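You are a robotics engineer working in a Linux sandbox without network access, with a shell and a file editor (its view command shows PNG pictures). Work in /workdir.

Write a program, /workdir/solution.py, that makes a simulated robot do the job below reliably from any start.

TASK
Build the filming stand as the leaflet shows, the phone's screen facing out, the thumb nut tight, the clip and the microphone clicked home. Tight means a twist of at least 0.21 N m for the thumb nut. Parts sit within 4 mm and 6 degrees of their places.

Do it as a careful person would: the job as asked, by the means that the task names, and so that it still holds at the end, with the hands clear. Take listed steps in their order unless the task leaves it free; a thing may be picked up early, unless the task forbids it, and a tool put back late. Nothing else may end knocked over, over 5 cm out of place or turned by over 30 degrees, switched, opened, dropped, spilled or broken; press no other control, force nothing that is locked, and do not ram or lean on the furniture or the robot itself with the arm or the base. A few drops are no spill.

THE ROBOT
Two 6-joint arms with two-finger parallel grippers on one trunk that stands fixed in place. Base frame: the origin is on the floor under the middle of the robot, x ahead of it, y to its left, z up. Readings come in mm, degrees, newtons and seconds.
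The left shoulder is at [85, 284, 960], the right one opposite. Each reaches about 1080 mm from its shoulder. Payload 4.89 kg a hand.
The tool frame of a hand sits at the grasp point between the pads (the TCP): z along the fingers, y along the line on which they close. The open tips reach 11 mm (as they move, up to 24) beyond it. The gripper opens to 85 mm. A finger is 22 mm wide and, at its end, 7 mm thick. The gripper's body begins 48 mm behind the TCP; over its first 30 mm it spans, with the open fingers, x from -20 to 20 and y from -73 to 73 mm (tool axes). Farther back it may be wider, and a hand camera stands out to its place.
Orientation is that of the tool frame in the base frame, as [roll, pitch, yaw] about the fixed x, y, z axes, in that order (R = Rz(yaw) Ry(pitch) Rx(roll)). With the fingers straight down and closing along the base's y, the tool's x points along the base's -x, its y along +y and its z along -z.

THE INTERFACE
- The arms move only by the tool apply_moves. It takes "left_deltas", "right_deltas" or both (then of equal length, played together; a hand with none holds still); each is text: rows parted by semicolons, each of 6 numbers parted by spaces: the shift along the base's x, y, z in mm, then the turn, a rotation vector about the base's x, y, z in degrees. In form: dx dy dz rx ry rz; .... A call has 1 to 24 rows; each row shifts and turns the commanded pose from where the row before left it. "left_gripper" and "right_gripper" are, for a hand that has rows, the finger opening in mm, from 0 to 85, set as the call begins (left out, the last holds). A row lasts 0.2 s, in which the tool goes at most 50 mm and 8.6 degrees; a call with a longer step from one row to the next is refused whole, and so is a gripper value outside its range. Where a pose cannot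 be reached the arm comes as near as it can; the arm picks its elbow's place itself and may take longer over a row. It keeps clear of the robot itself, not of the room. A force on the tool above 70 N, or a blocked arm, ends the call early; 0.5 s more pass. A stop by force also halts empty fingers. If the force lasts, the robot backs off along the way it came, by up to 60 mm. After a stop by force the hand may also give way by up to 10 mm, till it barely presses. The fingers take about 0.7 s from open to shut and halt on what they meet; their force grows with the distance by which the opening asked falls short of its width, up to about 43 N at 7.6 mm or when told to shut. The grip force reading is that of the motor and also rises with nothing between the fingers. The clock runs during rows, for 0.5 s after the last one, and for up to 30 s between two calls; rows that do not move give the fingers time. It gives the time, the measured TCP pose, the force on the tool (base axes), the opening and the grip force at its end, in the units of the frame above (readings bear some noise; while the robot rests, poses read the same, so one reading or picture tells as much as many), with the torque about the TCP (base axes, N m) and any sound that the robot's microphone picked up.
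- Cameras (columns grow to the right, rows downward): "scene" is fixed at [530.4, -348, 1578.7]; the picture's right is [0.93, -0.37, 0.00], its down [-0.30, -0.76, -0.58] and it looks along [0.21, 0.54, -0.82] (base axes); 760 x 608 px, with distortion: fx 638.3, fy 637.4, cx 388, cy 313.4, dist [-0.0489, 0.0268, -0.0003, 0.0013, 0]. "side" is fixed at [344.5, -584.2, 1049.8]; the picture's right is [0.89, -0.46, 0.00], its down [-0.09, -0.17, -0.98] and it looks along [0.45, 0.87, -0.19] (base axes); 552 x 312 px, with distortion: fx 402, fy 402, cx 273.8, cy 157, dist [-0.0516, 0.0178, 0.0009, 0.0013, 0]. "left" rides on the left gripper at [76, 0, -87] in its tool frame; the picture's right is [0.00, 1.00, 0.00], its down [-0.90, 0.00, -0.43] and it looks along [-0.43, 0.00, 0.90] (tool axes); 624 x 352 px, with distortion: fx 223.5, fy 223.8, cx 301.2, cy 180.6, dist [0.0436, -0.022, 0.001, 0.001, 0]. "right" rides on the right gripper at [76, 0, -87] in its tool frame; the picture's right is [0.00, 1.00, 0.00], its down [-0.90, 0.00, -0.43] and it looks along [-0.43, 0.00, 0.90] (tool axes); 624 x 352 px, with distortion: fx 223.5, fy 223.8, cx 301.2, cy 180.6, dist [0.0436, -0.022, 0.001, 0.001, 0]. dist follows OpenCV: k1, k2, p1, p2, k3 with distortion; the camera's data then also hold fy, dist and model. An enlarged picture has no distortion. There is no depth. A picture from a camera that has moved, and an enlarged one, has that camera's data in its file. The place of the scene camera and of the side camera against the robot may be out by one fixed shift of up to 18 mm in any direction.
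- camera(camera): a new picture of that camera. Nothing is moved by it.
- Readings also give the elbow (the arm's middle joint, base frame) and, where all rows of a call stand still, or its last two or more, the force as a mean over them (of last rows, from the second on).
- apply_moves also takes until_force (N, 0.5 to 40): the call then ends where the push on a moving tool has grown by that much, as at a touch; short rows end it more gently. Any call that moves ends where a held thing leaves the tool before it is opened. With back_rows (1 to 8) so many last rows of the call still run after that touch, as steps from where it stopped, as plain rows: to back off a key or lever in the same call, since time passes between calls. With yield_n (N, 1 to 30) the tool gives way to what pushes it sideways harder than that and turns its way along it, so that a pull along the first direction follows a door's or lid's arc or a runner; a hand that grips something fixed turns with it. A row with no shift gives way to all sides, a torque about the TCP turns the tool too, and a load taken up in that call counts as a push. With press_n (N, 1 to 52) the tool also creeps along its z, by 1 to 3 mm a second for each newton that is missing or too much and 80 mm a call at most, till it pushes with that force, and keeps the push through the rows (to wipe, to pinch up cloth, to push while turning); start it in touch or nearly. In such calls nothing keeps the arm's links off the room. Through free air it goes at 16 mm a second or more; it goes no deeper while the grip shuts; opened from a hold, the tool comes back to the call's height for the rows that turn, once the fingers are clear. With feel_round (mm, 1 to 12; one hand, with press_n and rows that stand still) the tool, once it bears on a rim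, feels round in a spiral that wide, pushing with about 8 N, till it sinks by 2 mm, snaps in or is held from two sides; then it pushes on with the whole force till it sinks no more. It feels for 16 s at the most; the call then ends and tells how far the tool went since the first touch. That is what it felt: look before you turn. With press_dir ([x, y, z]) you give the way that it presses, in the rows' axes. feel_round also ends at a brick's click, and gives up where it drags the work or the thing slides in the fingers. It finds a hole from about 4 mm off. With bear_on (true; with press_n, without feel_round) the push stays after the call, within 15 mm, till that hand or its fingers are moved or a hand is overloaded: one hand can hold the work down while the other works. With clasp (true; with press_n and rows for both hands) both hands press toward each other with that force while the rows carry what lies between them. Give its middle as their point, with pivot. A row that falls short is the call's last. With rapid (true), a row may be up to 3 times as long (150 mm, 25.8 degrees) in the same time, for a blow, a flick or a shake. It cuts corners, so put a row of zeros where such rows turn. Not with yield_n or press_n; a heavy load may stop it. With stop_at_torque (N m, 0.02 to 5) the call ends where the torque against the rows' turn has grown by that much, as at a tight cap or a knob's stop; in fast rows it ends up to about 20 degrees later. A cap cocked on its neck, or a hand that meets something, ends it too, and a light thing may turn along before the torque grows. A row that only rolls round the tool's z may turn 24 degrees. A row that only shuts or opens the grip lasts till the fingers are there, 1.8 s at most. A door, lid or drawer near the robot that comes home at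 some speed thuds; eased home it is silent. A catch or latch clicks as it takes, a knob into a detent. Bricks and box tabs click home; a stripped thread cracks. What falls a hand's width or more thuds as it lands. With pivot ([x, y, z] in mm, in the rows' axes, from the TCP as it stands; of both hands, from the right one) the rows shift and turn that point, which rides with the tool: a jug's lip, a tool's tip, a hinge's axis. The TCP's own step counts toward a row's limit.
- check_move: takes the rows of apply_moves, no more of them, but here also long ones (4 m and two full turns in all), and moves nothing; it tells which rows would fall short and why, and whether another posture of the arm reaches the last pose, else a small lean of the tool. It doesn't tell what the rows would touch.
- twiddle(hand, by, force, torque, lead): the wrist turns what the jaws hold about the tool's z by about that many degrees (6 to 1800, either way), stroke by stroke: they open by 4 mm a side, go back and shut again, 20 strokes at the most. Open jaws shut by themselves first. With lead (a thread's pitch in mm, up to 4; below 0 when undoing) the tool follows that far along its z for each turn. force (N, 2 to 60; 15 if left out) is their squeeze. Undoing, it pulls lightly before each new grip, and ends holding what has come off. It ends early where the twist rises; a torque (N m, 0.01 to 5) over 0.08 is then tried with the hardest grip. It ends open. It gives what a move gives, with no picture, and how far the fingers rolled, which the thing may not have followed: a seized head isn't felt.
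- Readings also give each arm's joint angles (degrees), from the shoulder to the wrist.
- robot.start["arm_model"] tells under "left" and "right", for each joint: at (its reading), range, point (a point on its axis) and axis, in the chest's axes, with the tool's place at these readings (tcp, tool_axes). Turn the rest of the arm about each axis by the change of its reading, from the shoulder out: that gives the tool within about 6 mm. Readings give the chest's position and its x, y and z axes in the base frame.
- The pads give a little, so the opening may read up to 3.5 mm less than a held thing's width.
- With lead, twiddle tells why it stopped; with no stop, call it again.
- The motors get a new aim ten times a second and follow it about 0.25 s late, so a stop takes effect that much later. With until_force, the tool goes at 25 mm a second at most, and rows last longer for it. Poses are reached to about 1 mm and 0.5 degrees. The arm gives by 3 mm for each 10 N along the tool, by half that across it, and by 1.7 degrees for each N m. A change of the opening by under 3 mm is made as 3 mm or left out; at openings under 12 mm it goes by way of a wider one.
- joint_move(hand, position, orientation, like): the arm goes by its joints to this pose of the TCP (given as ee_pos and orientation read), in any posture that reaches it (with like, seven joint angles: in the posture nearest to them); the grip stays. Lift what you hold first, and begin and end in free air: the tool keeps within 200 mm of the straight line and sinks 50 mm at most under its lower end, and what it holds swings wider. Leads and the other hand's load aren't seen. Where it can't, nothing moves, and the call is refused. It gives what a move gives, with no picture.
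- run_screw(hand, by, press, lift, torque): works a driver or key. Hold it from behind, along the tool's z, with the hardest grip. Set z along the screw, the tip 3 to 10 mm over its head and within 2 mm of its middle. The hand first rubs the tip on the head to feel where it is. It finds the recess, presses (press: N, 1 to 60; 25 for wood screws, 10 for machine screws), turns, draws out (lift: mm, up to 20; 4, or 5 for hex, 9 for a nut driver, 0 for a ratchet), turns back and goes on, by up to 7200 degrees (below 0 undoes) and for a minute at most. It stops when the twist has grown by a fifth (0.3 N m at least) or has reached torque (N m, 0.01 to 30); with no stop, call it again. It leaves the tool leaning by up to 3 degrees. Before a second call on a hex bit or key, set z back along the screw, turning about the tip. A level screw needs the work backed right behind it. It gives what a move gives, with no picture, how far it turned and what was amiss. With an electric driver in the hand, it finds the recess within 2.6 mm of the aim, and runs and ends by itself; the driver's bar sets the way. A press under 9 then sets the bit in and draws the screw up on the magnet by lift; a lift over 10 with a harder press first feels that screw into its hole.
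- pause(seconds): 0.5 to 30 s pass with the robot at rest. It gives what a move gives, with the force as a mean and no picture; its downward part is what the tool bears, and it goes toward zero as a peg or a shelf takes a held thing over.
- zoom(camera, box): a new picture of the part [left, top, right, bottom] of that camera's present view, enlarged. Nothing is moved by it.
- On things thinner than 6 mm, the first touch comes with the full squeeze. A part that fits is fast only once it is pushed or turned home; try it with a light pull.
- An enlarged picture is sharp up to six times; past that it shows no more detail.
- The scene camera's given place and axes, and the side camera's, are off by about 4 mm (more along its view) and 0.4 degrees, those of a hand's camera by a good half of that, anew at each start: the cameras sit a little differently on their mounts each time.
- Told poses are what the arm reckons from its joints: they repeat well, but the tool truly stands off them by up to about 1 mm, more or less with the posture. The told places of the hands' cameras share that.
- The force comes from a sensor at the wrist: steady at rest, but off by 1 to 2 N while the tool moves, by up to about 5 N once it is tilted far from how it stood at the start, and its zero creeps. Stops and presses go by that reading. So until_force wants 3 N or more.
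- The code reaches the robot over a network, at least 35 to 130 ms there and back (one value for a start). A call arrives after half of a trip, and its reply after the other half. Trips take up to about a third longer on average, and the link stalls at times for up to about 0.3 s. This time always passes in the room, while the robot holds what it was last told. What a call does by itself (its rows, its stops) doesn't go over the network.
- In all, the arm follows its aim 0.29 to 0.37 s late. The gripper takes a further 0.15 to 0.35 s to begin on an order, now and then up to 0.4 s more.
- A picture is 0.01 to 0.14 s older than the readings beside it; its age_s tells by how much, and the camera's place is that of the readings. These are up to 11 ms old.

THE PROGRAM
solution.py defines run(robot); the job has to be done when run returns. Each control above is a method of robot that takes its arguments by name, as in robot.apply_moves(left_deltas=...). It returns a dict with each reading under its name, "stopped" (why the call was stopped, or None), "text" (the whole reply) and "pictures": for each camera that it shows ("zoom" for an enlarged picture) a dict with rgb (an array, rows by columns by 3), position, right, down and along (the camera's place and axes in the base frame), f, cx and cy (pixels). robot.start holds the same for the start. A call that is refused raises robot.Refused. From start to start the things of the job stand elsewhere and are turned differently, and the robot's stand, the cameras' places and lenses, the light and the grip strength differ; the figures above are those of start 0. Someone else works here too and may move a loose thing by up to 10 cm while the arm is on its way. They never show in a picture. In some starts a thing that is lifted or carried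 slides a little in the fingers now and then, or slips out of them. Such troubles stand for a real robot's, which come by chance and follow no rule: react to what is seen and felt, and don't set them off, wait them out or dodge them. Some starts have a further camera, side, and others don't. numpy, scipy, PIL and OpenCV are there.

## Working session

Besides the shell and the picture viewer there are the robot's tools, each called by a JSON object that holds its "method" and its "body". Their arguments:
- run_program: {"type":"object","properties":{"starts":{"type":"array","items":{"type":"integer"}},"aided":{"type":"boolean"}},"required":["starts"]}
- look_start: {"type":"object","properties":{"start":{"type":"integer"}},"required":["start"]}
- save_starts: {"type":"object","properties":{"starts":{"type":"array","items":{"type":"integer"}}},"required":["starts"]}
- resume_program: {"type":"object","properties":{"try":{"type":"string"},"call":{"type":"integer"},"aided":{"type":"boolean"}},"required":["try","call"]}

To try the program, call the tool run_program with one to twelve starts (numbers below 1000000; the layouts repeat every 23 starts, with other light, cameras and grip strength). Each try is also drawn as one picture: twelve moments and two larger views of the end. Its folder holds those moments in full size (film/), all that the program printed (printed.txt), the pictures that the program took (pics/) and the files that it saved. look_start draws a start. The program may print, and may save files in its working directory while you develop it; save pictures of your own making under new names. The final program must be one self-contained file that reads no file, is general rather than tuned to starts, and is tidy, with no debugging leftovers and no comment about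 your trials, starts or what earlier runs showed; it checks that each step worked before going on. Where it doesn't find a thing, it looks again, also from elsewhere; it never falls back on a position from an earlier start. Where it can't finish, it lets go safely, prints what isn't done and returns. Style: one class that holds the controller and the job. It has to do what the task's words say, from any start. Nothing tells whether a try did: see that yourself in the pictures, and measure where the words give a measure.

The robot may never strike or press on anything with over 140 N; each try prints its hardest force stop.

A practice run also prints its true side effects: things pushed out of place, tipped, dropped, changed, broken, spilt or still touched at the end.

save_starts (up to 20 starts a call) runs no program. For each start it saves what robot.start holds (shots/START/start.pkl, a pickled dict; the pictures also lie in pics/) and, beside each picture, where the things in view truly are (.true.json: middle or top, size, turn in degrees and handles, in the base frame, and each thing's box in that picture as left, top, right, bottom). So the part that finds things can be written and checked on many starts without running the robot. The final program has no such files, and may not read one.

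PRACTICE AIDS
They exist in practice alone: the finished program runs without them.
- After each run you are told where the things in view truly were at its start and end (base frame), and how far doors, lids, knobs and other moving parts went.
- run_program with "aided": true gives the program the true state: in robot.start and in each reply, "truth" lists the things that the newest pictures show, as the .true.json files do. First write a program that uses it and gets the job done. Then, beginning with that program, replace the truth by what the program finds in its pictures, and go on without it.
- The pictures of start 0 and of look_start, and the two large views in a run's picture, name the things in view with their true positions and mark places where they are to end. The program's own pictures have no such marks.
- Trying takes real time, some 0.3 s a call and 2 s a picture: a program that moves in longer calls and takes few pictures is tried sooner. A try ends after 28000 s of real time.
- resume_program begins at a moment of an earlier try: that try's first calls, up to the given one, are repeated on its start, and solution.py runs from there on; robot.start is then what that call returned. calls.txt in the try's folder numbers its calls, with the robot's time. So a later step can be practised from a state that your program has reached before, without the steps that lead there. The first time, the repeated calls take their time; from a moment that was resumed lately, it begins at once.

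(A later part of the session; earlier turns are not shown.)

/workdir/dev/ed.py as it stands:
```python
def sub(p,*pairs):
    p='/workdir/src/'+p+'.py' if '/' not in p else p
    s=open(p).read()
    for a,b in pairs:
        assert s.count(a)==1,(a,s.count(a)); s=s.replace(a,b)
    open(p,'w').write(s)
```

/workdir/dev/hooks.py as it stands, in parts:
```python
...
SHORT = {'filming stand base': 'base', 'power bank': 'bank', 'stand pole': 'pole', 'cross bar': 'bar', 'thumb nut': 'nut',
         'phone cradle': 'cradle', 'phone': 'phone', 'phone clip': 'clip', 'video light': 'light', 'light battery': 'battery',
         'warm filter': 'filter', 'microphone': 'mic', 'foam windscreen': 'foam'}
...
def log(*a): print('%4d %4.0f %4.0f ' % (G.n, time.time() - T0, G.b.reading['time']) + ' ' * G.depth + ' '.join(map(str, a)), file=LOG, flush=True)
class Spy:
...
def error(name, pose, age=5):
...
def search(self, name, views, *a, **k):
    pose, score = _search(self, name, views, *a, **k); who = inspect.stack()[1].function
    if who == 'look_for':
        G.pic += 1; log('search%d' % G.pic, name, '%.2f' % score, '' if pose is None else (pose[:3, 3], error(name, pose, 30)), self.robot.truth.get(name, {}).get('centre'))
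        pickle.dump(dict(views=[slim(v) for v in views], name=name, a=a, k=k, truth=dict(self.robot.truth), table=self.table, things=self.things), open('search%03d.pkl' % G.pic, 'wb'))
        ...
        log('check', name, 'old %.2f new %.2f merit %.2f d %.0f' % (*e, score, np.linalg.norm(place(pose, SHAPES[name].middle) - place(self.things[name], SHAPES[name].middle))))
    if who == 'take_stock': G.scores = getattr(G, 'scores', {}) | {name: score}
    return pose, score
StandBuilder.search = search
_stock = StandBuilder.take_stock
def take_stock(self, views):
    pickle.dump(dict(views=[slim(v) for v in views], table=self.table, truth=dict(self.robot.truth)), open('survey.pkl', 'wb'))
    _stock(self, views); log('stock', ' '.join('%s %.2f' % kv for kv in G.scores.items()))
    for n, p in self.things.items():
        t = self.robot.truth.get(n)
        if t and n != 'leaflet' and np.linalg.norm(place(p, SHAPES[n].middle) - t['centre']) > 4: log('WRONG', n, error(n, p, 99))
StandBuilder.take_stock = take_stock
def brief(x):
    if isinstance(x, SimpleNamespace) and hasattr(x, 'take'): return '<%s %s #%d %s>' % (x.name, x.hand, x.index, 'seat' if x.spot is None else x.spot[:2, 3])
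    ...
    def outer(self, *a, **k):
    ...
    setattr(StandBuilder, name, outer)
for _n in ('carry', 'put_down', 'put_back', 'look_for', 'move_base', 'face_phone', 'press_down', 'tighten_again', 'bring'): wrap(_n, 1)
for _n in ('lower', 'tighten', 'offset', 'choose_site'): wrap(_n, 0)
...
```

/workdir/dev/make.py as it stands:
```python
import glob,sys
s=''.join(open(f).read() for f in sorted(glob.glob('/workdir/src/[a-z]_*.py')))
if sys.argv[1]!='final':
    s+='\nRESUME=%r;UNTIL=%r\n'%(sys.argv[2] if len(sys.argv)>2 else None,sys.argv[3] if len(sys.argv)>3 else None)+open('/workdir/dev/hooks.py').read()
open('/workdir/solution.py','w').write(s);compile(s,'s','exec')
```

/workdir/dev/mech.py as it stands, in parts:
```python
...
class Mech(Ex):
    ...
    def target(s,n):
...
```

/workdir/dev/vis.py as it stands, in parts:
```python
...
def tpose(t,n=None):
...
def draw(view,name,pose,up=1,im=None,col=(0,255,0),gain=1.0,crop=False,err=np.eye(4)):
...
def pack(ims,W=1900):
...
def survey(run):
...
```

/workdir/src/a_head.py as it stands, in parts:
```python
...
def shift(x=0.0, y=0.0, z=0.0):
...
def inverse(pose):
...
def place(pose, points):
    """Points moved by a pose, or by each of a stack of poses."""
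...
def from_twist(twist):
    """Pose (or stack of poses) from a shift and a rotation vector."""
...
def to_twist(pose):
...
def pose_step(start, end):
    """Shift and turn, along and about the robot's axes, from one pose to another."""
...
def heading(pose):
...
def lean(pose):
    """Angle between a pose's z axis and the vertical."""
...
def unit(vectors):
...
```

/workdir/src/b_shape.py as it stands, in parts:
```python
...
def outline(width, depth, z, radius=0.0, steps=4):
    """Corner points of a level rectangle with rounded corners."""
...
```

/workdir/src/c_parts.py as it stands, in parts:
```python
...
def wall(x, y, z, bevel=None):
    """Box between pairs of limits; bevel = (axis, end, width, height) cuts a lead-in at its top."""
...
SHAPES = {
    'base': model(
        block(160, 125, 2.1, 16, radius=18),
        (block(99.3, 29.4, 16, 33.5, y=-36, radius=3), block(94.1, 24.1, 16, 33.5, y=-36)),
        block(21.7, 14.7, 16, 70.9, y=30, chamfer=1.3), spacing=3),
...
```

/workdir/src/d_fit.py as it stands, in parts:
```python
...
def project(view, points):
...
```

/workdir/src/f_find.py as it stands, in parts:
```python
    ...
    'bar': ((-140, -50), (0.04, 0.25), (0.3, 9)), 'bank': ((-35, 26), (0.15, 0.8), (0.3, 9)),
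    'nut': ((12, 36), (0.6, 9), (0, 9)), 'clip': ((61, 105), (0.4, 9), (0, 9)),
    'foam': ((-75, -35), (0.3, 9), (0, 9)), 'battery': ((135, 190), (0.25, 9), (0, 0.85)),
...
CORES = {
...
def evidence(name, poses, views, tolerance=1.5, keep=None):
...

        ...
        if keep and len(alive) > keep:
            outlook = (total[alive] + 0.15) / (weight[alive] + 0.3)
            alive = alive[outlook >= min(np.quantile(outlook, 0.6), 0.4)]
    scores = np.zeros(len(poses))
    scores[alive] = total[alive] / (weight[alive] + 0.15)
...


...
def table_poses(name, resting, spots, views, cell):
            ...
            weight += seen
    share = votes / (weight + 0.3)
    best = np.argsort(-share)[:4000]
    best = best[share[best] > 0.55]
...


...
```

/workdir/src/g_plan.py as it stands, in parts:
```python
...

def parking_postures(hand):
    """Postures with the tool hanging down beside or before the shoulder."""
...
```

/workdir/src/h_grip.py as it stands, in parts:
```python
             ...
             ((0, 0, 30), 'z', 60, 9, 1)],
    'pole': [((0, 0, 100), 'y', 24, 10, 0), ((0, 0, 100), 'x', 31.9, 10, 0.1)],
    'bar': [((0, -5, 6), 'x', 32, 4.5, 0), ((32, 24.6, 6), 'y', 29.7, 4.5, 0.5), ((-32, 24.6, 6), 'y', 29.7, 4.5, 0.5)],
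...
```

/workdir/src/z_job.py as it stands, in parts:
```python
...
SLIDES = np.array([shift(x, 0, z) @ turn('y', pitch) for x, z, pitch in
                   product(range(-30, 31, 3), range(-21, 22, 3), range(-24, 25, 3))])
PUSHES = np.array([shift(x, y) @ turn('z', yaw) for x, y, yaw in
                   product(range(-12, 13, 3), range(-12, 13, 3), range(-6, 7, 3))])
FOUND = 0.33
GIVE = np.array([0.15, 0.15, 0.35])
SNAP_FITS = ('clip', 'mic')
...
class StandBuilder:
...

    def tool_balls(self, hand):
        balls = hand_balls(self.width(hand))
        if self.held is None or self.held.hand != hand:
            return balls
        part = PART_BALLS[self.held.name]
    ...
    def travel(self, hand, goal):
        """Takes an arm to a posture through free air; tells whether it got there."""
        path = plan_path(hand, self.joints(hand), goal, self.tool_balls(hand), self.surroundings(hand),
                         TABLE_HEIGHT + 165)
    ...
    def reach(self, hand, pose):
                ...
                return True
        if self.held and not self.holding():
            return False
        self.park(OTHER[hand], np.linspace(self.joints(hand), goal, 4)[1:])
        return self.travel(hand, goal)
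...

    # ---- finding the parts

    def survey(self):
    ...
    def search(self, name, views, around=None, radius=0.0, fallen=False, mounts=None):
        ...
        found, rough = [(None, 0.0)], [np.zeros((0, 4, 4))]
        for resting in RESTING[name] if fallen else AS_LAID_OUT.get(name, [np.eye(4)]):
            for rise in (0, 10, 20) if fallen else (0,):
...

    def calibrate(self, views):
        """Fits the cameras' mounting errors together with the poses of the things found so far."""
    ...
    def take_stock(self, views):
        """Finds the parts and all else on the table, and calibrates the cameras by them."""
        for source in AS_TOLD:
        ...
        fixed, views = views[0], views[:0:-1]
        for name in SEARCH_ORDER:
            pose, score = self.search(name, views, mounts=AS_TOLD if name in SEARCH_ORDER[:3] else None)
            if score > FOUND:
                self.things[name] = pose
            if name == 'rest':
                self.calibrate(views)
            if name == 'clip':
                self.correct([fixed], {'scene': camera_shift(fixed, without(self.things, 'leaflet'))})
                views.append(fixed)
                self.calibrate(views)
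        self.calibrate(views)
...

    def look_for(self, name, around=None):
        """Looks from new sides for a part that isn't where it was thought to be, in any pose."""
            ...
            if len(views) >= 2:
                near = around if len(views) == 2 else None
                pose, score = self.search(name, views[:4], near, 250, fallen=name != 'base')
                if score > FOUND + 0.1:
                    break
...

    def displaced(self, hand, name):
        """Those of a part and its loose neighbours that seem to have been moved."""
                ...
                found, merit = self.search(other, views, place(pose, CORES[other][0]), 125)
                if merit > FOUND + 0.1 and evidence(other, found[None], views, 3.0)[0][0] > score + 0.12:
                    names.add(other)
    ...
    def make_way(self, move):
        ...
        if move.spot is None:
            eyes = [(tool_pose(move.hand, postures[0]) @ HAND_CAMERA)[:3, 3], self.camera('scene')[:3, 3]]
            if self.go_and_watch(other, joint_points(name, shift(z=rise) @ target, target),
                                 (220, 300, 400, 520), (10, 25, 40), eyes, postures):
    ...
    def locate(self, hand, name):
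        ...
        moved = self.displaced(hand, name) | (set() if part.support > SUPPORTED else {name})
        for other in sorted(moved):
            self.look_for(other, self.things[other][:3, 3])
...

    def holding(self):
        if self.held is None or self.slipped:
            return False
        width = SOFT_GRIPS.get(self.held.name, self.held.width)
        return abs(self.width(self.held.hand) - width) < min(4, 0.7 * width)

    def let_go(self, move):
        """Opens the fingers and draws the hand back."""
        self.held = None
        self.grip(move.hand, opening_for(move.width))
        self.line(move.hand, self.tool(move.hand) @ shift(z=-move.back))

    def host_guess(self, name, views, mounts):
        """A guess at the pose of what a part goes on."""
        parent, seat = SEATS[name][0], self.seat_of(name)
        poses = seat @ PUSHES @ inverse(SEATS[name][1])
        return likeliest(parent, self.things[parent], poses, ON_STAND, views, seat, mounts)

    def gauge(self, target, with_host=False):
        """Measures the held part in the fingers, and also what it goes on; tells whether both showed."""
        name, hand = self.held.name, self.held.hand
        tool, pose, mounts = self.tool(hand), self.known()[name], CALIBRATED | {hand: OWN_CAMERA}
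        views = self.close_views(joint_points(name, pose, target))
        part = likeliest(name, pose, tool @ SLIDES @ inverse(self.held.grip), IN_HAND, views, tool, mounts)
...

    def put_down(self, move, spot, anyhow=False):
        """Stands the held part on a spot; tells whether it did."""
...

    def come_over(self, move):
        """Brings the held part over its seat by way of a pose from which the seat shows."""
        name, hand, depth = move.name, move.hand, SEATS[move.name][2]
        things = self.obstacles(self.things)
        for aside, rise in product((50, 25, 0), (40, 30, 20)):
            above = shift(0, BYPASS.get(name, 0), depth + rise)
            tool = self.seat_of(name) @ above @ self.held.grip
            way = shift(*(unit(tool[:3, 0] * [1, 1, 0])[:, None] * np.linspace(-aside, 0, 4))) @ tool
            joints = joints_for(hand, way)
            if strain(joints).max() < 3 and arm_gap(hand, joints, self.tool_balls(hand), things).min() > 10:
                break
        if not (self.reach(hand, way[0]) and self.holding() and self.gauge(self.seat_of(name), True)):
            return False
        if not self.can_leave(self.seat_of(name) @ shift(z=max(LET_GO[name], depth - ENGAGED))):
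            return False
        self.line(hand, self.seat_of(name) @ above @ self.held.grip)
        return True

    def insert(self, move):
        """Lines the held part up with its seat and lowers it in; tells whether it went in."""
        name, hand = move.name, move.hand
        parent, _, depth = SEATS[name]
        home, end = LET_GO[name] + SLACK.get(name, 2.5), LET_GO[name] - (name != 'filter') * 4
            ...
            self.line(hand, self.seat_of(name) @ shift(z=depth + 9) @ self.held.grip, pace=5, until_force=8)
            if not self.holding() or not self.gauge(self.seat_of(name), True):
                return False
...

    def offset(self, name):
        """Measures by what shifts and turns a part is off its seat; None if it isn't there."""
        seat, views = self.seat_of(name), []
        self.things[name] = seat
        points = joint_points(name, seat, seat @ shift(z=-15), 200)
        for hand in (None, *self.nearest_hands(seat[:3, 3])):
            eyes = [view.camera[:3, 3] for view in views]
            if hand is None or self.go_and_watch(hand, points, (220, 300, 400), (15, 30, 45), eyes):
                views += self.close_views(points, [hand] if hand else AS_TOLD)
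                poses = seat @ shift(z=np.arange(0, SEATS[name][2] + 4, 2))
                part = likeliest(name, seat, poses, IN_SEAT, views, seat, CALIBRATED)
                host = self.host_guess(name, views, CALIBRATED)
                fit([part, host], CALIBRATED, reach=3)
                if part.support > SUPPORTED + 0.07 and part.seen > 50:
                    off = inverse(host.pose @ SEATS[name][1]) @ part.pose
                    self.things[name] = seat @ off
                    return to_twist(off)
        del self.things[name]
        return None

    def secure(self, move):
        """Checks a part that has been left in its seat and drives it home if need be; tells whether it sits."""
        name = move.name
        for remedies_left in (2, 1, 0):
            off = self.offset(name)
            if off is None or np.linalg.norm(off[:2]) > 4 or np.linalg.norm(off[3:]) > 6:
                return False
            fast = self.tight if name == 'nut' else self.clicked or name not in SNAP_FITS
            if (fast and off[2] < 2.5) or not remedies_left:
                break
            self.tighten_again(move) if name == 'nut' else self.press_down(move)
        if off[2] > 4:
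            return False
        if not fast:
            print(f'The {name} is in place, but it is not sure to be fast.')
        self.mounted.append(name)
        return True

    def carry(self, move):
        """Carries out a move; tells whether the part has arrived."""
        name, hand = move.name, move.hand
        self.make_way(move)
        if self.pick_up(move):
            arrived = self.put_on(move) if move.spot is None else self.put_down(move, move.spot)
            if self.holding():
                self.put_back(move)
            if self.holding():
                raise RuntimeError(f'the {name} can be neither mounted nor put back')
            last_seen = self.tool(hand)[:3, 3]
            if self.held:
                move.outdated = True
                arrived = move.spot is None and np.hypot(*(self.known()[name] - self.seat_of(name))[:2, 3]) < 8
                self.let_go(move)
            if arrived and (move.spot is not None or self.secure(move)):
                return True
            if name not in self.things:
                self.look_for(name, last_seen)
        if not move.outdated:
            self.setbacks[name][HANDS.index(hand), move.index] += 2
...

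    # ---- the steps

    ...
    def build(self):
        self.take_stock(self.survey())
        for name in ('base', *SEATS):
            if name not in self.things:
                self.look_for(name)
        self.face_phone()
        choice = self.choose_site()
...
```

```bash
cd /workdir; cp -r src /tmp/src_ctx5; cat > dev/e1.py <<'EOF'
from ed import sub
sub('z_job',
("product(range(-30, 31, 3), range(-21, 22, 3), range(-24, 25, 3))])", "product(range(-30, 31, 3), range(-21, 43, 3), range(-24, 25, 3))])"),
("FOUND = 0.33\n", "# Scores from which a thing counts as found, and as found for sure.\nFOUND, SURE = 0.33, 0.5\n# Fingers that stand closer than this have nothing between them.\nEMPTY = 1.3\n"),
('''        path = plan_path(hand, self.joints(hand), goal,''','''        if self.carries(hand) and not self.holding():
            return False
        path = plan_path(hand, self.joints(hand), goal,'''),
('''        if self.held and not self.holding():
            return False
        self.park(''','''        self.park('''),
('''    def tool_balls(self, hand):
        balls = hand_balls(self.width(hand))
        if self.held is None or self.held.hand != hand:
''','''    def carries(self, hand):
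        return self.held is not None and self.held.hand == hand

    def tool_balls(self, hand):
        balls = hand_balls(self.width(hand))
        if not self.carries(hand):
'''),
('''    # ---- finding the parts
''','''    def watch_anew(self, points, views, distances, elevations):
        """Takes a hand, if possible a free and near one, to see some points from a new side; gives that hand."""
        middle = points.mean(0)
        eyes = both_sides([view.camera[:3, 3] for view in views], middle)
        hands = sorted(self.nearest_hands(middle), key=self.carries)
        return list(islice((hand for hand in hands if self.go_and_watch(hand, points, distances, elevations, eyes)), 1))

    # ---- finding the parts
'''),
('''        for name in SEARCH_ORDER:
            pose, score = self.search(name, views, mounts=AS_TOLD if name in SEARCH_ORDER[:3] else None)
            if score > FOUND:
                self.things[name] = pose
''','''        scores = {}
        for name in SEARCH_ORDER:
            scores[name] = self.find(name, views, mounts=AS_TOLD if name in SEARCH_ORDER[:3] else None)
'''),
('''        self.calibrate(views)
        self.clutter = find_clutter''','''        self.calibrate(views)
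        for name in SEARCH_ORDER:
            if scores[name] < SURE + 0.12:
                self.find(name, views)
        self.clutter = find_clutter'''),
('''    def calibrate(self, views):''','''    def find(self, name, views, **options):
        """Takes the result of a search as a thing's pose if it is good enough; gives its score."""
        pose, score = self.search(name, views, **options)
        if score > FOUND:
            self.things[name] = pose
        return score

    def calibrate(self, views):'''),
)
s=open('/workdir/src/z_job.py').read()
def swap(start,end,new):
    global s
    i=s.index('    def '+start+'(');j=s.index('    def '+end+'(');s=s[:i]+new+'\n'+s[j:]
swap('look_for','displaced','''    def sightings(self, name, around):
        """Looks round a point, then all over the table, from ever new sides; yields where a thing may be."""
        views, places = [], [] if around is None else [around] * 2
        for middle in places + [place(self.table, (x, -130, 0)) for x in (-430, -150, 130) * 2]:
            views[:0] = map(self.panorama, self.watch_anew(patch(middle), views, *OVERVIEW))
            if len(views) >= 2:
                recent = [*views[:4], self.panorama('scene')]
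                if name in SLOT_PARTS:
                    self.find('rest', recent)
                pose, score = self.search(name, recent, around if len(views) == 2 else None, 300, fallen=True)
                if score > FOUND:
                    yield pose

    def confirm(self, name, pose):
        """Searches again, in enlarged views, where a thing may be; gives the pose and its score."""
        points = place(pose @ shift(*SHAPES[name].middle), wall(*np.outer(SHAPES[name].half + 15, (-1, 1))))
        views = self.close_views(points)
        views[:0] = self.close_views(points, self.watch_anew(points, views, *OVERVIEW))
        return self.search(name, views, place(pose, CORES[name][0]), 45, fallen=True)

    def look_for(self, name, around=None):
        """Finds a thing that isn't where it was thought to be, in any pose."""
        former = {part: self.things.pop(part) for part in (name, *(self.mounted if name == 'base' else ()))
                  if part in self.things}
        best, most = None, FOUND + 0.07
        for sighting in self.sightings(name, around):
            pose, score = self.confirm(name, sighting)
            if score > most:
                best, most = pose, score
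            if score > SURE:
                break
        if best is None:
            self.things.update(former)
            raise RuntimeError(f'the {name} is nowhere to be seen')
        self.things[name] = best
        self.things.update((part, self.seat_of(part)) for part in self.mounted if part not in self.things)
        self.just_seen.add(name)
        self.screen_known &= name != 'phone'
''')
swap('holding','let_go','''    def holding(self):
        """Whether the hand has its part the way it took it."""
        if self.held is None or self.slipped:
            return False
        width = SOFT_GRIPS.get(self.held.name, self.held.width)
        return abs(self.width(self.held.hand) - width) < min(4, 0.7 * width)

    def regain(self):
        """After a slip, measures anew what the fingers still have; tells whether they have the part."""
        if self.held is None or self.holding():
            return self.holding()
        self.call('pause', seconds=1.0)
        name, self.held.width = self.held.name, self.width(self.held.hand)
        self.slipped = self.held.width < EMPTY
        if not self.slipped and not self.gauge(self.known()[name]):
            self.slipped = name in SOFT_GRIPS
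        return self.holding()
''')
swap('put_down','seat_of','''    def put_down(self, move, spot):
        """Stands the held part on a spot; tells whether it did."""
        hand = move.hand
        if not (self.reach(hand, shift(z=LIFT) @ spot @ self.held.grip) and self.gauge(spot) and self.can_leave(spot)):
            return False
        self.line(hand, shift(z=25) @ spot @ self.held.grip)
        self.settle(hand, shift(z=25) @ spot @ self.held.grip)
        self.free = self.force(hand)
        if not self.line(hand, shift(z=6) @ spot @ self.held.grip, pace=4, until_force=8):
            self.line(hand, shift(z=-6) @ spot @ self.held.grip, pace=1.5, until_force=8)
        if not self.holding() or (self.known()[move.name] - spot)[2, 3] > 6:
            return False
        self.ease(hand)
        self.things[move.name] = spot
        self.let_go(move)
        return True

    def put_back(self, move):
        """Puts the held part where it came from or on a free spot, or else lowers it till it bears on something."""
        hand, origin = move.hand, self.held.origin
        spots = free_spots(move.name, self.table, self.obstacles(self.things), lean(origin) < 10)
        spots.sort(key=lambda spot: np.linalg.norm(pose_step(origin, spot) * [1, 1, 1, 3, 3, 3]))
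        for spot in islice(filter(self.can_leave, [origin, *spots]), 2):
            self.line(hand, shift(z=30) @ self.tool(hand))
            if self.put_down(move, spot) or not self.regain():
                return
        self.reach(hand, shift(z=2 * LIFT) @ origin @ self.held.grip)
        self.line(hand, shift(z=TABLE_HEIGHT + 25 - self.tool(hand)[2, 3]) @ self.tool(hand), pace=4, until_force=8)
        self.let_go(move)

    def give_up(self, move):
        """Frees the hand of a part whose move has failed; tells whether that may have been left in its seat."""
        name = move.name
        move.outdated = not self.holding()
        kept = self.regain()
        off = (inverse(self.seat_of(name)) @ self.known()[name])[:3, 3] if move.spot is None else np.full(3, np.inf)
        over_seat = np.hypot(*off[:2]) < 8
        if kept and not (over_seat and off[2] < SEATS[name][2] - ENGAGED):
            self.put_back(move)
            over_seat = False
        if self.held:
            self.let_go(move)
        return over_seat
''')
swap('come_over','insert','''    def come_over(self, move):
        """Brings the held part over its seat by way of a pose from which the seat shows."""
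        name, hand, depth = move.name, move.hand, SEATS[move.name][2]
        things, ways = self.obstacles(self.things), []
        for share, aside, rise in product((1, 0.4, 0), (50, 25, 0), (40, 30, 20)):
            above = shift(0, share * BYPASS.get(name, 0), depth + rise)
            tool = self.seat_of(name) @ above @ self.held.grip
            way = shift(*(unit(tool[:3, 0] * [1, 1, 0])[:, None] * np.linspace(-aside, 0, 4))) @ tool
            joints = joints_for(hand, way)
            if np.isfinite(joints).all():
                gap = arm_gap(hand, joints, self.tool_balls(hand), things).min()
                cost = max(strain(joints).max(), 3) + max(10 - gap, 0) - 4 * share - aside / 20 - rise / 20
                ways.append((cost, way[0], above))
        if not ways:
            return False
        _, start, above = min(ways, key=lambda way: way[0])
        if not (self.reach(hand, start) and self.gauge(self.seat_of(name), True)):
            return False
        if not self.can_leave(self.seat_of(name) @ shift(z=max(LET_GO[name], depth - ENGAGED))):
            return False
        return not self.line(hand, self.seat_of(name) @ above @ self.held.grip)
''')
swap('offset','carry','''    def offset(self, name):
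        """Measures by what shifts and turns a part is off its seat; None if it isn't there.

        Only a good result is believed at first sight.
        """
        seat, views, off = self.seat_of(name), [], None
        self.things[name] = seat
        points = joint_points(name, seat, seat @ shift(z=-15), 200)
        poses = seat @ shift(z=np.arange(0, SEATS[name][2] + 4, 2))
        for look in range(4):
            sources = self.watch_anew(points, views, (220, 300, 400), (15, 30, 45)) if look else AS_TOLD
            views += self.close_views(points, sources)
            part = likeliest(name, seat, poses, IN_SEAT, views, seat, CALIBRATED)
            host = self.host_guess(name, views, CALIBRATED)
            fit([part, host], CALIBRATED, reach=3)
            if part.support > SUPPORTED + 0.07 and part.seen > 50:
                off = to_twist(inverse(host.pose @ SEATS[name][1]) @ part.pose)
                if look > 1 or (np.abs(off) < SEATED).all():
                    break
        if off is None:
            del self.things[name]
        return off

    def secure(self, move):
        """Checks a part that has been left in its seat and drives it home if need be; tells whether it sits."""
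        name = move.name
        for remedies_left in (2, 1, 0):
            off = self.offset(name)
            if off is None:
                return False
            fast = self.tight if name == 'nut' else self.clicked or name not in SNAP_FITS
            if (fast and off[2] < SEATED[2]) or not remedies_left or (np.abs(off) > 2 * SEATED)[[0, 1, 3, 4, 5]].any():
                break
            self.tighten_again(move) if name == 'nut' else self.press_down(move)
        if (np.abs(off) > 2 * SEATED).any():
            self.things[name] = self.seat_of(name) @ from_twist(off)
            return False
        if not fast or off[2] > SEATED[2]:
            print(f'The {name} is in its seat, but it is not sure to be fully home.')
        self.mounted.append(name)
        return True
''')
i=s.index('    def carry(');j=s.index('    # ---- the steps')
s=s[:i]+'''    def carry(self, move):
        """Carries out a move; tells whether the part has arrived."""
        name, hand = move.name, move.hand
        self.make_way(move)
        if self.pick_up(move):
            try:
                arrived = self.put_on(move) if move.spot is None else self.put_down(move, move.spot)
            finally:
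                if self.held:
                    arrived = self.give_up(move)
            last_seen = self.tool(hand)[:3, 3]
            if arrived and (move.spot is not None or self.secure(move)):
                return True
            if name not in self.things:
                self.look_for(name, last_seen)
        if not move.outdated:
            self.setbacks[name][HANDS.index(hand), move.index] += 2
        return False

'''+s[j:]
open('/workdir/src/z_job.py','w').write(s)
sub('z_job',
("GIVE = ", "# Distances and elevations from which a camera overlooks a part of the table.\nOVERVIEW = (280, 350, 430, 550), (40, 55, 70, 85)\n# How far a part may seem to be off a seat in which it sits well.\nSEATED = np.array([3, 3, 2.5, 4, 4, 4])\nGIVE = "),
('''        """Measures the held part in the fingers, and also what it goes on; tells whether both showed."""
''','''        """Measures the held part in the fingers, and also what it goes on; tells whether both showed."""
        if not self.holding():
            return False
'''),
("if not self.holding() or not self.gauge(self.seat_of(name), True):","if not self.gauge(self.seat_of(name), True):"),
("            eyes = [(tool_pose(move.hand, postures[0]) @ HAND_CAMERA)[:3, 3], self.camera('scene')[:3, 3]]\n",
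 "            own = (tool_pose(move.hand, postures[0]) @ HAND_CAMERA)[:3, 3]\n            eyes = [*both_sides([own], target[:3, 3]), self.camera('scene')[:3, 3]]\n"),
("        for resting in RESTING[name] if fallen else","        fallen = fallen and name in SEATS\n        for resting in RESTING[name] if fallen else"),
)
sub('g_plan',('''def parking_postures(''','''def both_sides(eyes, target):
    """Some eyes and those opposite them, from where a target shows much the same outline."""
    return [target + (eye - target) * [side, side, 1] for eye in eyes for side in (1, -1)]


def parking_postures('''))
sub('h_grip',("""    'pole': [((0, 0, 100), 'y', 24, 10, 0), ((0, 0, 100), 'x', 31.9, 10, 0.1)],""",
"""    'pole': [((0, 0, 100), 'y', 24, 10, 0), ((0, 0, 100), 'x', 31.9, 10, 0.1),
             ((0, 0, 30), 'y', 31.7, 10, 0.5), ((0, 0, 30), 'x', 39.7, 10, 0.5)],"""))
EOF
cd dev; python e1.py && cd .. && python dev/make.py dev; cat dev/t9.py
```

```text
from t7 import *
for s in map(int,sys.argv[1:]):
    b,th=world(s);t=time.time();o=[]
    c=b.choose_site()
    if c:
        for n in c[1]: m=b.next_move(n,c[0]);b.things[n]=m.spot;o.append('clear '+n)
        m=b.base_move(c[0],b.things)[0];o.append('BASE %s %s %.0f'%(m.hand,(m.spot-b.things['base'])[:2,3].round(),(heading(m.spot)-heading(b.things['base'])+180)%360-180));b.things['base']=m.spot
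    o.append('%.1f'%b.site_cost(b.things,{name: pick_options(name, b.things[name], b.obstacles(without(b.things, name))).cost for name in SEATS}))
    o.append('%.0fs'%(time.time()-t))
    def do(n,early):
        for k in range(4):
            m=b.next_move(n)
            if m is None: o.append(n+' NONE');break
            if m.spot is None:
                if not early: o.append('%s %s %d/%d'%(n,m.hand[0],180-lean(b.things[n]@m.take)+.5,180-lean(b.seat_of(n)@m.leave)+.5))
                break
            o.append('[%s %s %d>%s%d]'%(n,m.hand[0],180-lean(b.things[n]@m.take)+.5,m.spot[:2,3].round().astype(int),lean(m.spot)));b.things[n]=m.spot
    for n in SEATS:
        if n=='bar':
            for p in list(SEATS)[3:]:
                if p not in SLOT_PARTS: do(p,True)
        do(n,False);b.things[n]=b.seat_of(n);b.mounted.append(n)
    print(s,'%.0fs'%(time.time()-t),'; '.join(o),flush=True)
```

```bash
cd /workdir/dev; cat > e2.py <<'EOF'
from ed import sub
sub('z_job',
("""                recent = [*views[:4], self.panorama('scene')]
                if name in SLOT_PARTS:
                    self.find('rest', recent)
                pose, score = self.search(name, recent, around if len(views) == 2 else None, 300, fallen=True)
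""","""                near = around if len(views) == 2 else None
                pose, score = self.search(name, [*views[:3], self.panorama('scene')], near, 300, fallen=True)
"""),
("for other in sorted(moved):","for other in sorted(moved, key=SEARCH_ORDER.index):"),
("        for name in ('base', *SEATS):\n","        for name in SEARCH_ORDER[1:]:\n"))
sub('/workdir/dev/hooks.py',("    if who == 'look_for':\n","    if who in ('sightings', 'confirm'):\n"),
("log('search%d' % G.pic, name,","log('search%d' % G.pic, who, name,"),
("    if who == 'take_stock': G.scores = getattr(G, 'scores', {}) | {name: score}\n","    if who == 'find': G.scores = getattr(G, 'scores', {}); G.scores[name] = G.scores.get(name, []) + [score]\n"),
("' '.join('%s %.2f' % kv for kv in G.scores.items())","' '.join(n + ' ' + '>'.join('%.2f' % x for x in v) for n, v in G.scores.items())"),
("'press_down', 'tighten_again', 'bring')","'press_down', 'tighten_again', 'bring', 'give_up')"),
)
EOF
python e2.py; cat > t16.py <<'EOF'
from vis import *
import resource
_s=StandBuilder.search
def s(self,name,*a,**k):
    r=_s(self,name,*a,**k);S.setdefault(name,[]).append(r[1]);return r
StandBuilder.search=s
for run in sys.argv[1:]:
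    b,V,T=survey(run);S={};t=time.time();b.take_stock(V);T={SHORT.get(k,k):v for k,v in T.items()};T['rest']=T.get('slotted wooden rest',T.get('rest'))
    o=[]
    for n in SEARCH_ORDER[1:]:
        e=np.linalg.norm(place(b.things[n],SHAPES[n].middle)-T[n]['centre']) if n in b.things and T.get(n) else -1
        if e>2.8 or e<0 or min(S[n])<0.55: o.append('%s %s e%.0f'%(n,'>'.join('%.2f'%x for x in S[n]),e))
    print(run,'%.0fs'%(time.time()-t),resource.getrusage(0).ru_maxrss//1000,'; '.join(o),flush=True)
EOF
export OMP_NUM_THREADS=1; (python t16.py 020_start10 019_start2 020_start4 > /tmp/a.txt 2>&1 &  python t16.py 020_start5 020_start6 020_start8 > /tmp/b.txt 2>&1; wait); cat /tmp/a.txt /tmp/b.txt
```

```text
020_start10 84s 601 rest 0.32>0.52 e1; phone 0.00>0.63 e1; filter 0.00>0.56 e1; bank 0.54>0.66 e1; cradle 0.53>0.62 e1; clip 0.49>0.57 e0; light 0.53>0.56 e1; pole 0.53>0.55 e1
019_start2 51s 613 rest 0.42>0.66 e-1; filter 0.54>0.64 e1; light 0.38>0.39 e18
020_start4 48s 613 rest 0.41>0.60 e1; filter 0.45>0.50 e1; bank 0.52>0.55 e1
020_start5 61s 575 rest 0.41>0.65 e1
020_start6 69s 618 rest 0.43>0.60 e1; bank 0.56>0.54 e1; cradle 0.55>0.57 e1; clip 0.27>0.27 e-1
020_start8 59s 621 rest 0.46>0.59 e1
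```

```bash
cd /workdir/dev; export OMP_NUM_THREADS=1; cat > t17.py <<'EOF'
from vis import *
run,n=sys.argv[1:3]
b,V,T=survey(run);b.take_stock(V);T={SHORT.get(k,k):v for k,v in T.items()}
p,sc=b.search(n,V[::-1]);tp=tpose(T[n],n);print(T[n],p[:3,3],heading(p),sc)
g=guess(n,tp,LEVEL,V);fit([g],reach=3);print('true',g.support,g.seen,evidence(n,np.array([g.pose,p]),V,2.5),[np.round(evidence(n,np.array([g.pose,p]),[v],2.5),2).tolist() for v in V])
ims=[]
for v in V:
    if in_sight(v,tp[None,:3,3]).any():
        c=project(v,place(tp,SHAPES[n].middle))[0];r=int(70*v.f/np.linalg.norm(v.camera[:3,3]-tp[:3,3]));im=draw(v,n,p,up=3,gain=0.7)
        a=((c-r)*3).astype(int).clip(0);e=((c+r)*3).astype(int);ims.append(cv2.resize(im[a[1]:e[1],a[0]:e[0]],(250,250)))
cv2.imwrite(f'o_{n}.png',np.hstack(ims)[...,::-1])
EOF
(python t17.py 019_start2 light > /tmp/a.txt 2>&1 & python t17.py 020_start6 clip > /tmp/b.txt 2>&1; wait); cat /tmp/a.txt /tmp/b.txt; python -c "
from vis import *
cv2.imwrite('o.png',pack([cv2.imread('o_light.png'),cv2.imread('o_clip.png')],1500))"
```

```text
{'name': 'video light', 'centre': [762.0, -361.0, 777.0], 'size': [76.0, 55.0, 74.0], 'yaw': -126.0, 'tilt': 0, 'foot_top_z': [740.0, 814.0], 'call': 33} [ 750.41 -350.43  739.98] 57.77164601545102 0.3588431319870782
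true 0.5548337517598351 2457.198183415002 (array([0.63, 0.5 ]), array([2.9, 3. ])) [[[0.6, 0.49], [1.33, 1.33]], [[0.15, 0.05], [0.05, 0.04]], [[0.12, 0.15], [0.06, 0.18]], [[0.53, 0.46], [0.68, 0.68]], [[0.59, 0.45], [0.7, 0.7]], [[0.19, 0.07], [0.07, 0.06]], [[0.0, 0.0], [0.0, 0.0]]]
{'name': 'phone clip', 'centre': [936.0, -23.0, 748.0], 'size': [28.0, 27.0, 16.0], 'yaw': 40.0, 'tilt': 0, 'foot_top_z': [740.0, 756.0], 'call': 33} [ 737.41 -646.47  740.  ] 179.69182682031715 0.26773619164000595
true 0.5308375207266625 935.9466179551545 (array([0.58, 0.31]), array([4.37, 0.74])) [[[0.64, 0.0], [1.14, 0.0]], [[0.0, 0.0], [0.0, 0.0]], [[0.52, 0.31], [0.74, 0.74]], [[0.64, 0.0], [1.0, 0.0]], [[0.08, 0.0], [0.03, 0.0]], [[0.47, 0.0], [0.71, 0.0]], [[0.19, 0.0], [0.76, 0.0]]]
```

View /workdir/dev/o.png

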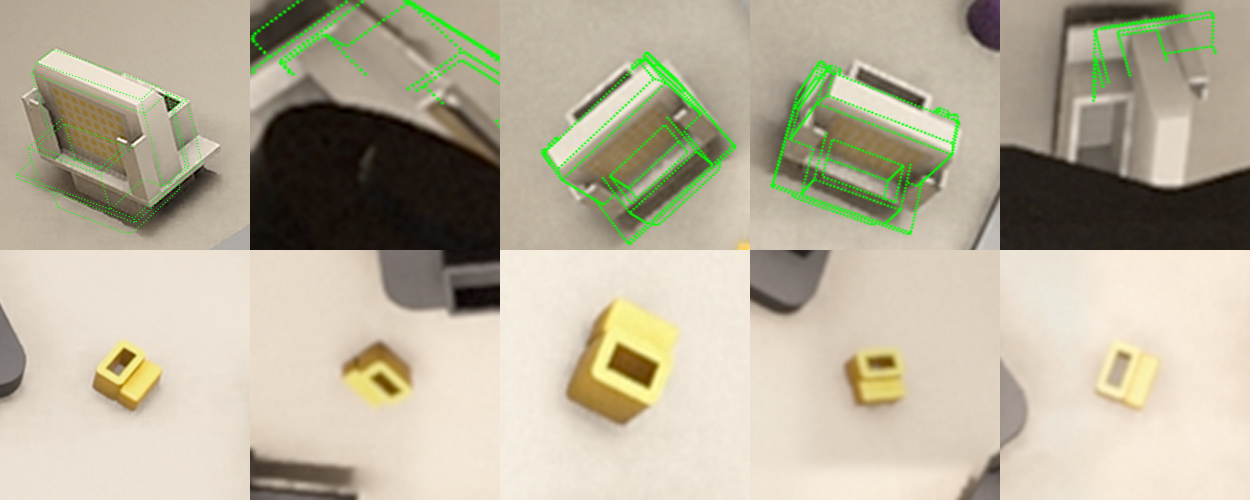

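```bash
cd /workdir/dev; export OMP_NUM_THREADS=1; cat > t18.py <<'EOF'
from vis import *
run,n=sys.argv[1:3]
b,V,T=survey(run);b.take_stock(V);T={SHORT.get(k,k):v for k,v in T.items()}
V=V[:0:-1]+V[:1];tp=tpose(T[n],n);cell=5.0
for v in V:
    px,d=project(v,place(tp,CORES[n]));print(v.source,(d<sample(open_depth(v,n),px)),colour_at(v,px).round(2).tolist(),v.white)
spots = place(b.table, grid(np.arange(-670, 670, cell), np.arange(-355, 355, cell))).reshape(-1, 3)[:, :2]
P=table_poses(n,np.eye(4),spots,V,cell);C=SHAPES[n].corners[::7]
def near(P): return np.linalg.norm(place(P,C)-place(tp,C),axis=-1).max(1) if len(P) else np.array([999])
d=near(P);print(len(P),np.sort(d)[:5])
s=evidence(n,P,V,4.0,keep=1000)[0];i=np.argsort(d)[:5];print(s[i],s.max(),evidence(n,P[i],V,4.0)[0])
F=front_runners(n,P,V,cell,6);print(near(F),evidence(n,F,V,4.0)[0])
for f in F:
    g=guess(n,f,LEVEL,V);fit([g],reach=cell);print(near(g.pose[None]),g.support,evidence(n,g.pose[None],V,2.5)[0])
EOF
(python t18.py 019_start2 light > /tmp/a.txt 2>&1 & python t18.py 020_start6 clip > /tmp/b.txt 2>&1; wait); cat /tmp/a.txt /tmp/b.txt | cut -c1-200
```

```text
right [False False] [[15.5600004196167, 0.05999999865889549, 0.12999999523162842], [24.459999084472656, 0.029999999329447746, 0.14000000059604645]] [178.97 163.31 136.8 ]
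right [False False] [[-95.19000244140625, 0.05999999865889549, 0.7900000214576721], [-98.43000030517578, 0.07999999821186066, 1.25]] [178.97 163.31 136.8 ]
left [ True  True] [[65.69000244140625, 0.4000000059604645, 0.5699999928474426], [-121.26000213623047, 0.05000000074505806, 1.399999976158142]] [160.77 148.36 128.86]
left [ True  True] [[66.47000122070312, 0.4000000059604645, 0.5299999713897705], [-98.30000305175781, 0.019999999552965164, 1.2100000381469727]] [160.77 148.36 128.86]
right [False False] [[-40.08000183105469, 0.019999999552965164, 0.8799999952316284], [40.880001068115234, 0.2199999988079071, 0.03999999910593033]] [178.97 163.31 136.8 ]
left [False False] [[55.959999084472656, 0.28999999165534973, 0.05999999865889549], [48.65999984741211, 0.27000001072883606, 0.05000000074505806]] [160.77 148.36 128.86]
scene [ True  True] [[58.900001525878906, 0.15000000596046448, 0.5799999833106995], [49.18000030517578, 0.03999999910593033, 0.8999999761581421]] [180.59 165.56 142.92]
172000 [11.6  12.6  13.96 14.32 14.92]
[0.52 0.53 0.46 0.54 0.5 ] 0.5451231367281606 [0.53 0.54 0.47 0.53 0.5 ]
[ 99.53  14.32  11.6  105.75  20.33  26.35] [0.55 0.53 0.53 0.49 0.48 0.48]
[101.99] 0.2346600636579649 [0.5]
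[14.19] 0.240099865136482 [0.47]
[12.17] 0.21528954603925599 [0.42]
[105.7] 0.22573906064677712 [0.4]
[16.32] 0.2528172081315114 [0.4]
[23.45] 0.24366194475188577 [0.36]
right [ True  True  True] [[93.9800033569336, 0.3199999928474426, 1.0700000524520874], [100.29000091552734, 0.27000001072883606, 1.1100000143051147], [101.25, 0.25, 1.1200000047683716]] [209.68 188.35
right [ True  True  True] [[85.4000015258789, 0.6299999952316284, 0.7900000214576721], [90.3499984741211, 0.5699999928474426, 0.8600000143051147], [89.20999908447266, 0.47999998927116394, 0.8899999856
left [False False False] [[56.959999084472656, 0.5, 0.03999999910593033], [49.060001373291016, 0.2199999988079071, 0.05000000074505806], [70.37000274658203, 0.8899999856948853, 0.2199999988079071]] [2
left [ True  True  True] [[66.36000061035156, 1.0700000524520874, 0.3100000023841858], [91.61000061035156, 0.49000000953674316, 1.0099999904632568], [90.62000274658203, 0.5299999713897705, 0.990000009
right [ True  True  True] [[85.87999725341797, 0.7200000286102295, 0.5600000023841858], [94.16999816894531, 0.49000000953674316, 0.9399999976158142], [88.91999816894531, 0.5199999809265137, 0.89999997
left [False False False] [[43.68000030517578, 0.25, 0.03999999910593033], [44.13999938964844, 0.23999999463558197, 0.03999999910593033], [38.84000015258789, 0.20999999344348907, 0.03999999910593033]] 
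scene [ True  True  True] [[77.13999938964844, 0.9100000262260437, 0.7200000286102295], [90.04000091552734, 0.5799999833106995, 0.9300000071525574], [89.16999816894531, 0.49000000953674316, 0.97000002
10176 [4.02 4.97 5.1  5.73 5.75]
[0. 0. 0. 0. 0.] 0.370596700756536 [0.53 0.5  0.54 0.45 0.49]
[686.69 687.07 665.33 673.78 651.6  470.96] [0.37 0.34 0.33 0.32 0.32 0.31]
[687.27] 0.27297432226438495 [0.32]
[687.07] 0.2751837356735102 [0.31]
[669.4] 0.2302451765858392 [0.29]
[673.92] 0.2265290052793173 [0.27]
[657.38] 0.19124296934461435 [0.17]
[472.38] 0.22268299696536714 [0.29]
```

```bash
cd /workdir/dev; export OMP_NUM_THREADS=1; cat > e3.py <<'EOF'
from ed import sub
sub('f_find',
("'clip': ((61, 105), (0.4, 9), (0, 9))","'clip': ((61, 110), (0.24, 9), (0, 9))"),
("""            outlook = (total[alive] + 0.15) / (weight[alive] + 0.3)
            alive = alive[outlook >= min(np.quantile(outlook, 0.6), 0.4)]
""","""            outlook, judged = total[alive] / (weight[alive] + 0.01), weight[alive] > 0.3
            if judged.any():
                alive = alive[~judged | (outlook >= min(np.quantile(outlook[judged], 0.6), 0.35))]
"""),
("keep=1000","keep=12000"),
("""    share = votes / (weight + 0.3)
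    best = np.argsort(-share)[:4000]""","""    share = votes / (weight + 0.1)
    best = np.argsort(-share)[:8000]"""))
sub('z_job',
('''        """Finds the parts and all else on the table, and calibrates the cameras by them."""''','''        """Finds the parts and all else on the table and calibrates the cameras by them; gives each part's score."""'''),
("""            if scores[name] < SURE + 0.12:
                self.find(name, views)
        self.clutter = find_clutter(views, self.table)
""","""            if scores[name] < SURE + 0.12:
                scores[name] = self.find(name, views)
        self.clutter = find_clutter(views, self.table)
        return without(scores, 'leaflet')
"""),
("""        self.take_stock(self.survey())
        for name in SEARCH_ORDER[1:]:
            if name not in self.things:
                self.look_for(name)
""","""        for name, score in self.take_stock(self.survey()).items():
            if score < LIKELY:
                self.look_for(name, self.things[name][:3, 3] if name in self.things else None)
"""),
("# Scores from which a thing counts as found, and as found for sure.\nFOUND, SURE = 0.33, 0.5\n","# Scores from which a search's result is possible, likely and sure.\nFOUND, LIKELY, SURE = 0.33, 0.42, 0.5\n"),
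("None, FOUND + 0.07","None, LIKELY"),("merit > FOUND + 0.1 and","merit > LIKELY and"))
sub('/workdir/dev/hooks.py',("    _stock(self, views); log(","    r = _stock(self, views); log("),("error(n, p, 99))\n","error(n, p, 99))\n    return r\n"))
EOF
python e3.py; (python t16.py 020_start10 019_start2 020_start4 020_start11 > /tmp/a.txt 2>&1 &  python t16.py 020_start5 020_start6 020_start8 020_start9 > /tmp/b.txt 2>&1; wait); cat /tmp/a.txt /tmp/b.txt
```

```text
020_start10 110s 595 rest 0.32>0.52 e1; phone 0.00>0.63 e1; filter 0.00>0.57 e1; bank 0.54>0.66 e1; cradle 0.53>0.61 e1; clip 0.52>0.61 e0; light 0.53>0.56 e1; pole 0.53>0.55 e1
019_start2 80s 667 rest 0.42>0.66 e-1; filter 0.54>0.64 e1
020_start4 71s 675 rest 0.41>0.58 e1; filter 0.52>0.56 e9; bank 0.52>0.55 e1
020_start11 76s 742 bar 0.55>0.65 e1; rest 0.40>0.58 e1; phone 0.54>0.62 e1; filter 0.44>0.61 e1; clip 0.54>0.60 e0; light 0.52>0.52 e1
020_start5 76s 593 rest 0.41>0.65 e1
020_start6 82s 621 rest 0.43>0.60 e1; bank 0.56>0.55 e1; cradle 0.55>0.57 e1; clip 0.54>0.58 e1
020_start8 90s 714 rest 0.46>0.59 e1
020_start9 85s 714 rest 0.46>0.65 e0
```

```bash
cd /workdir; python dev/make.py dev
```

```text
(no output)
```

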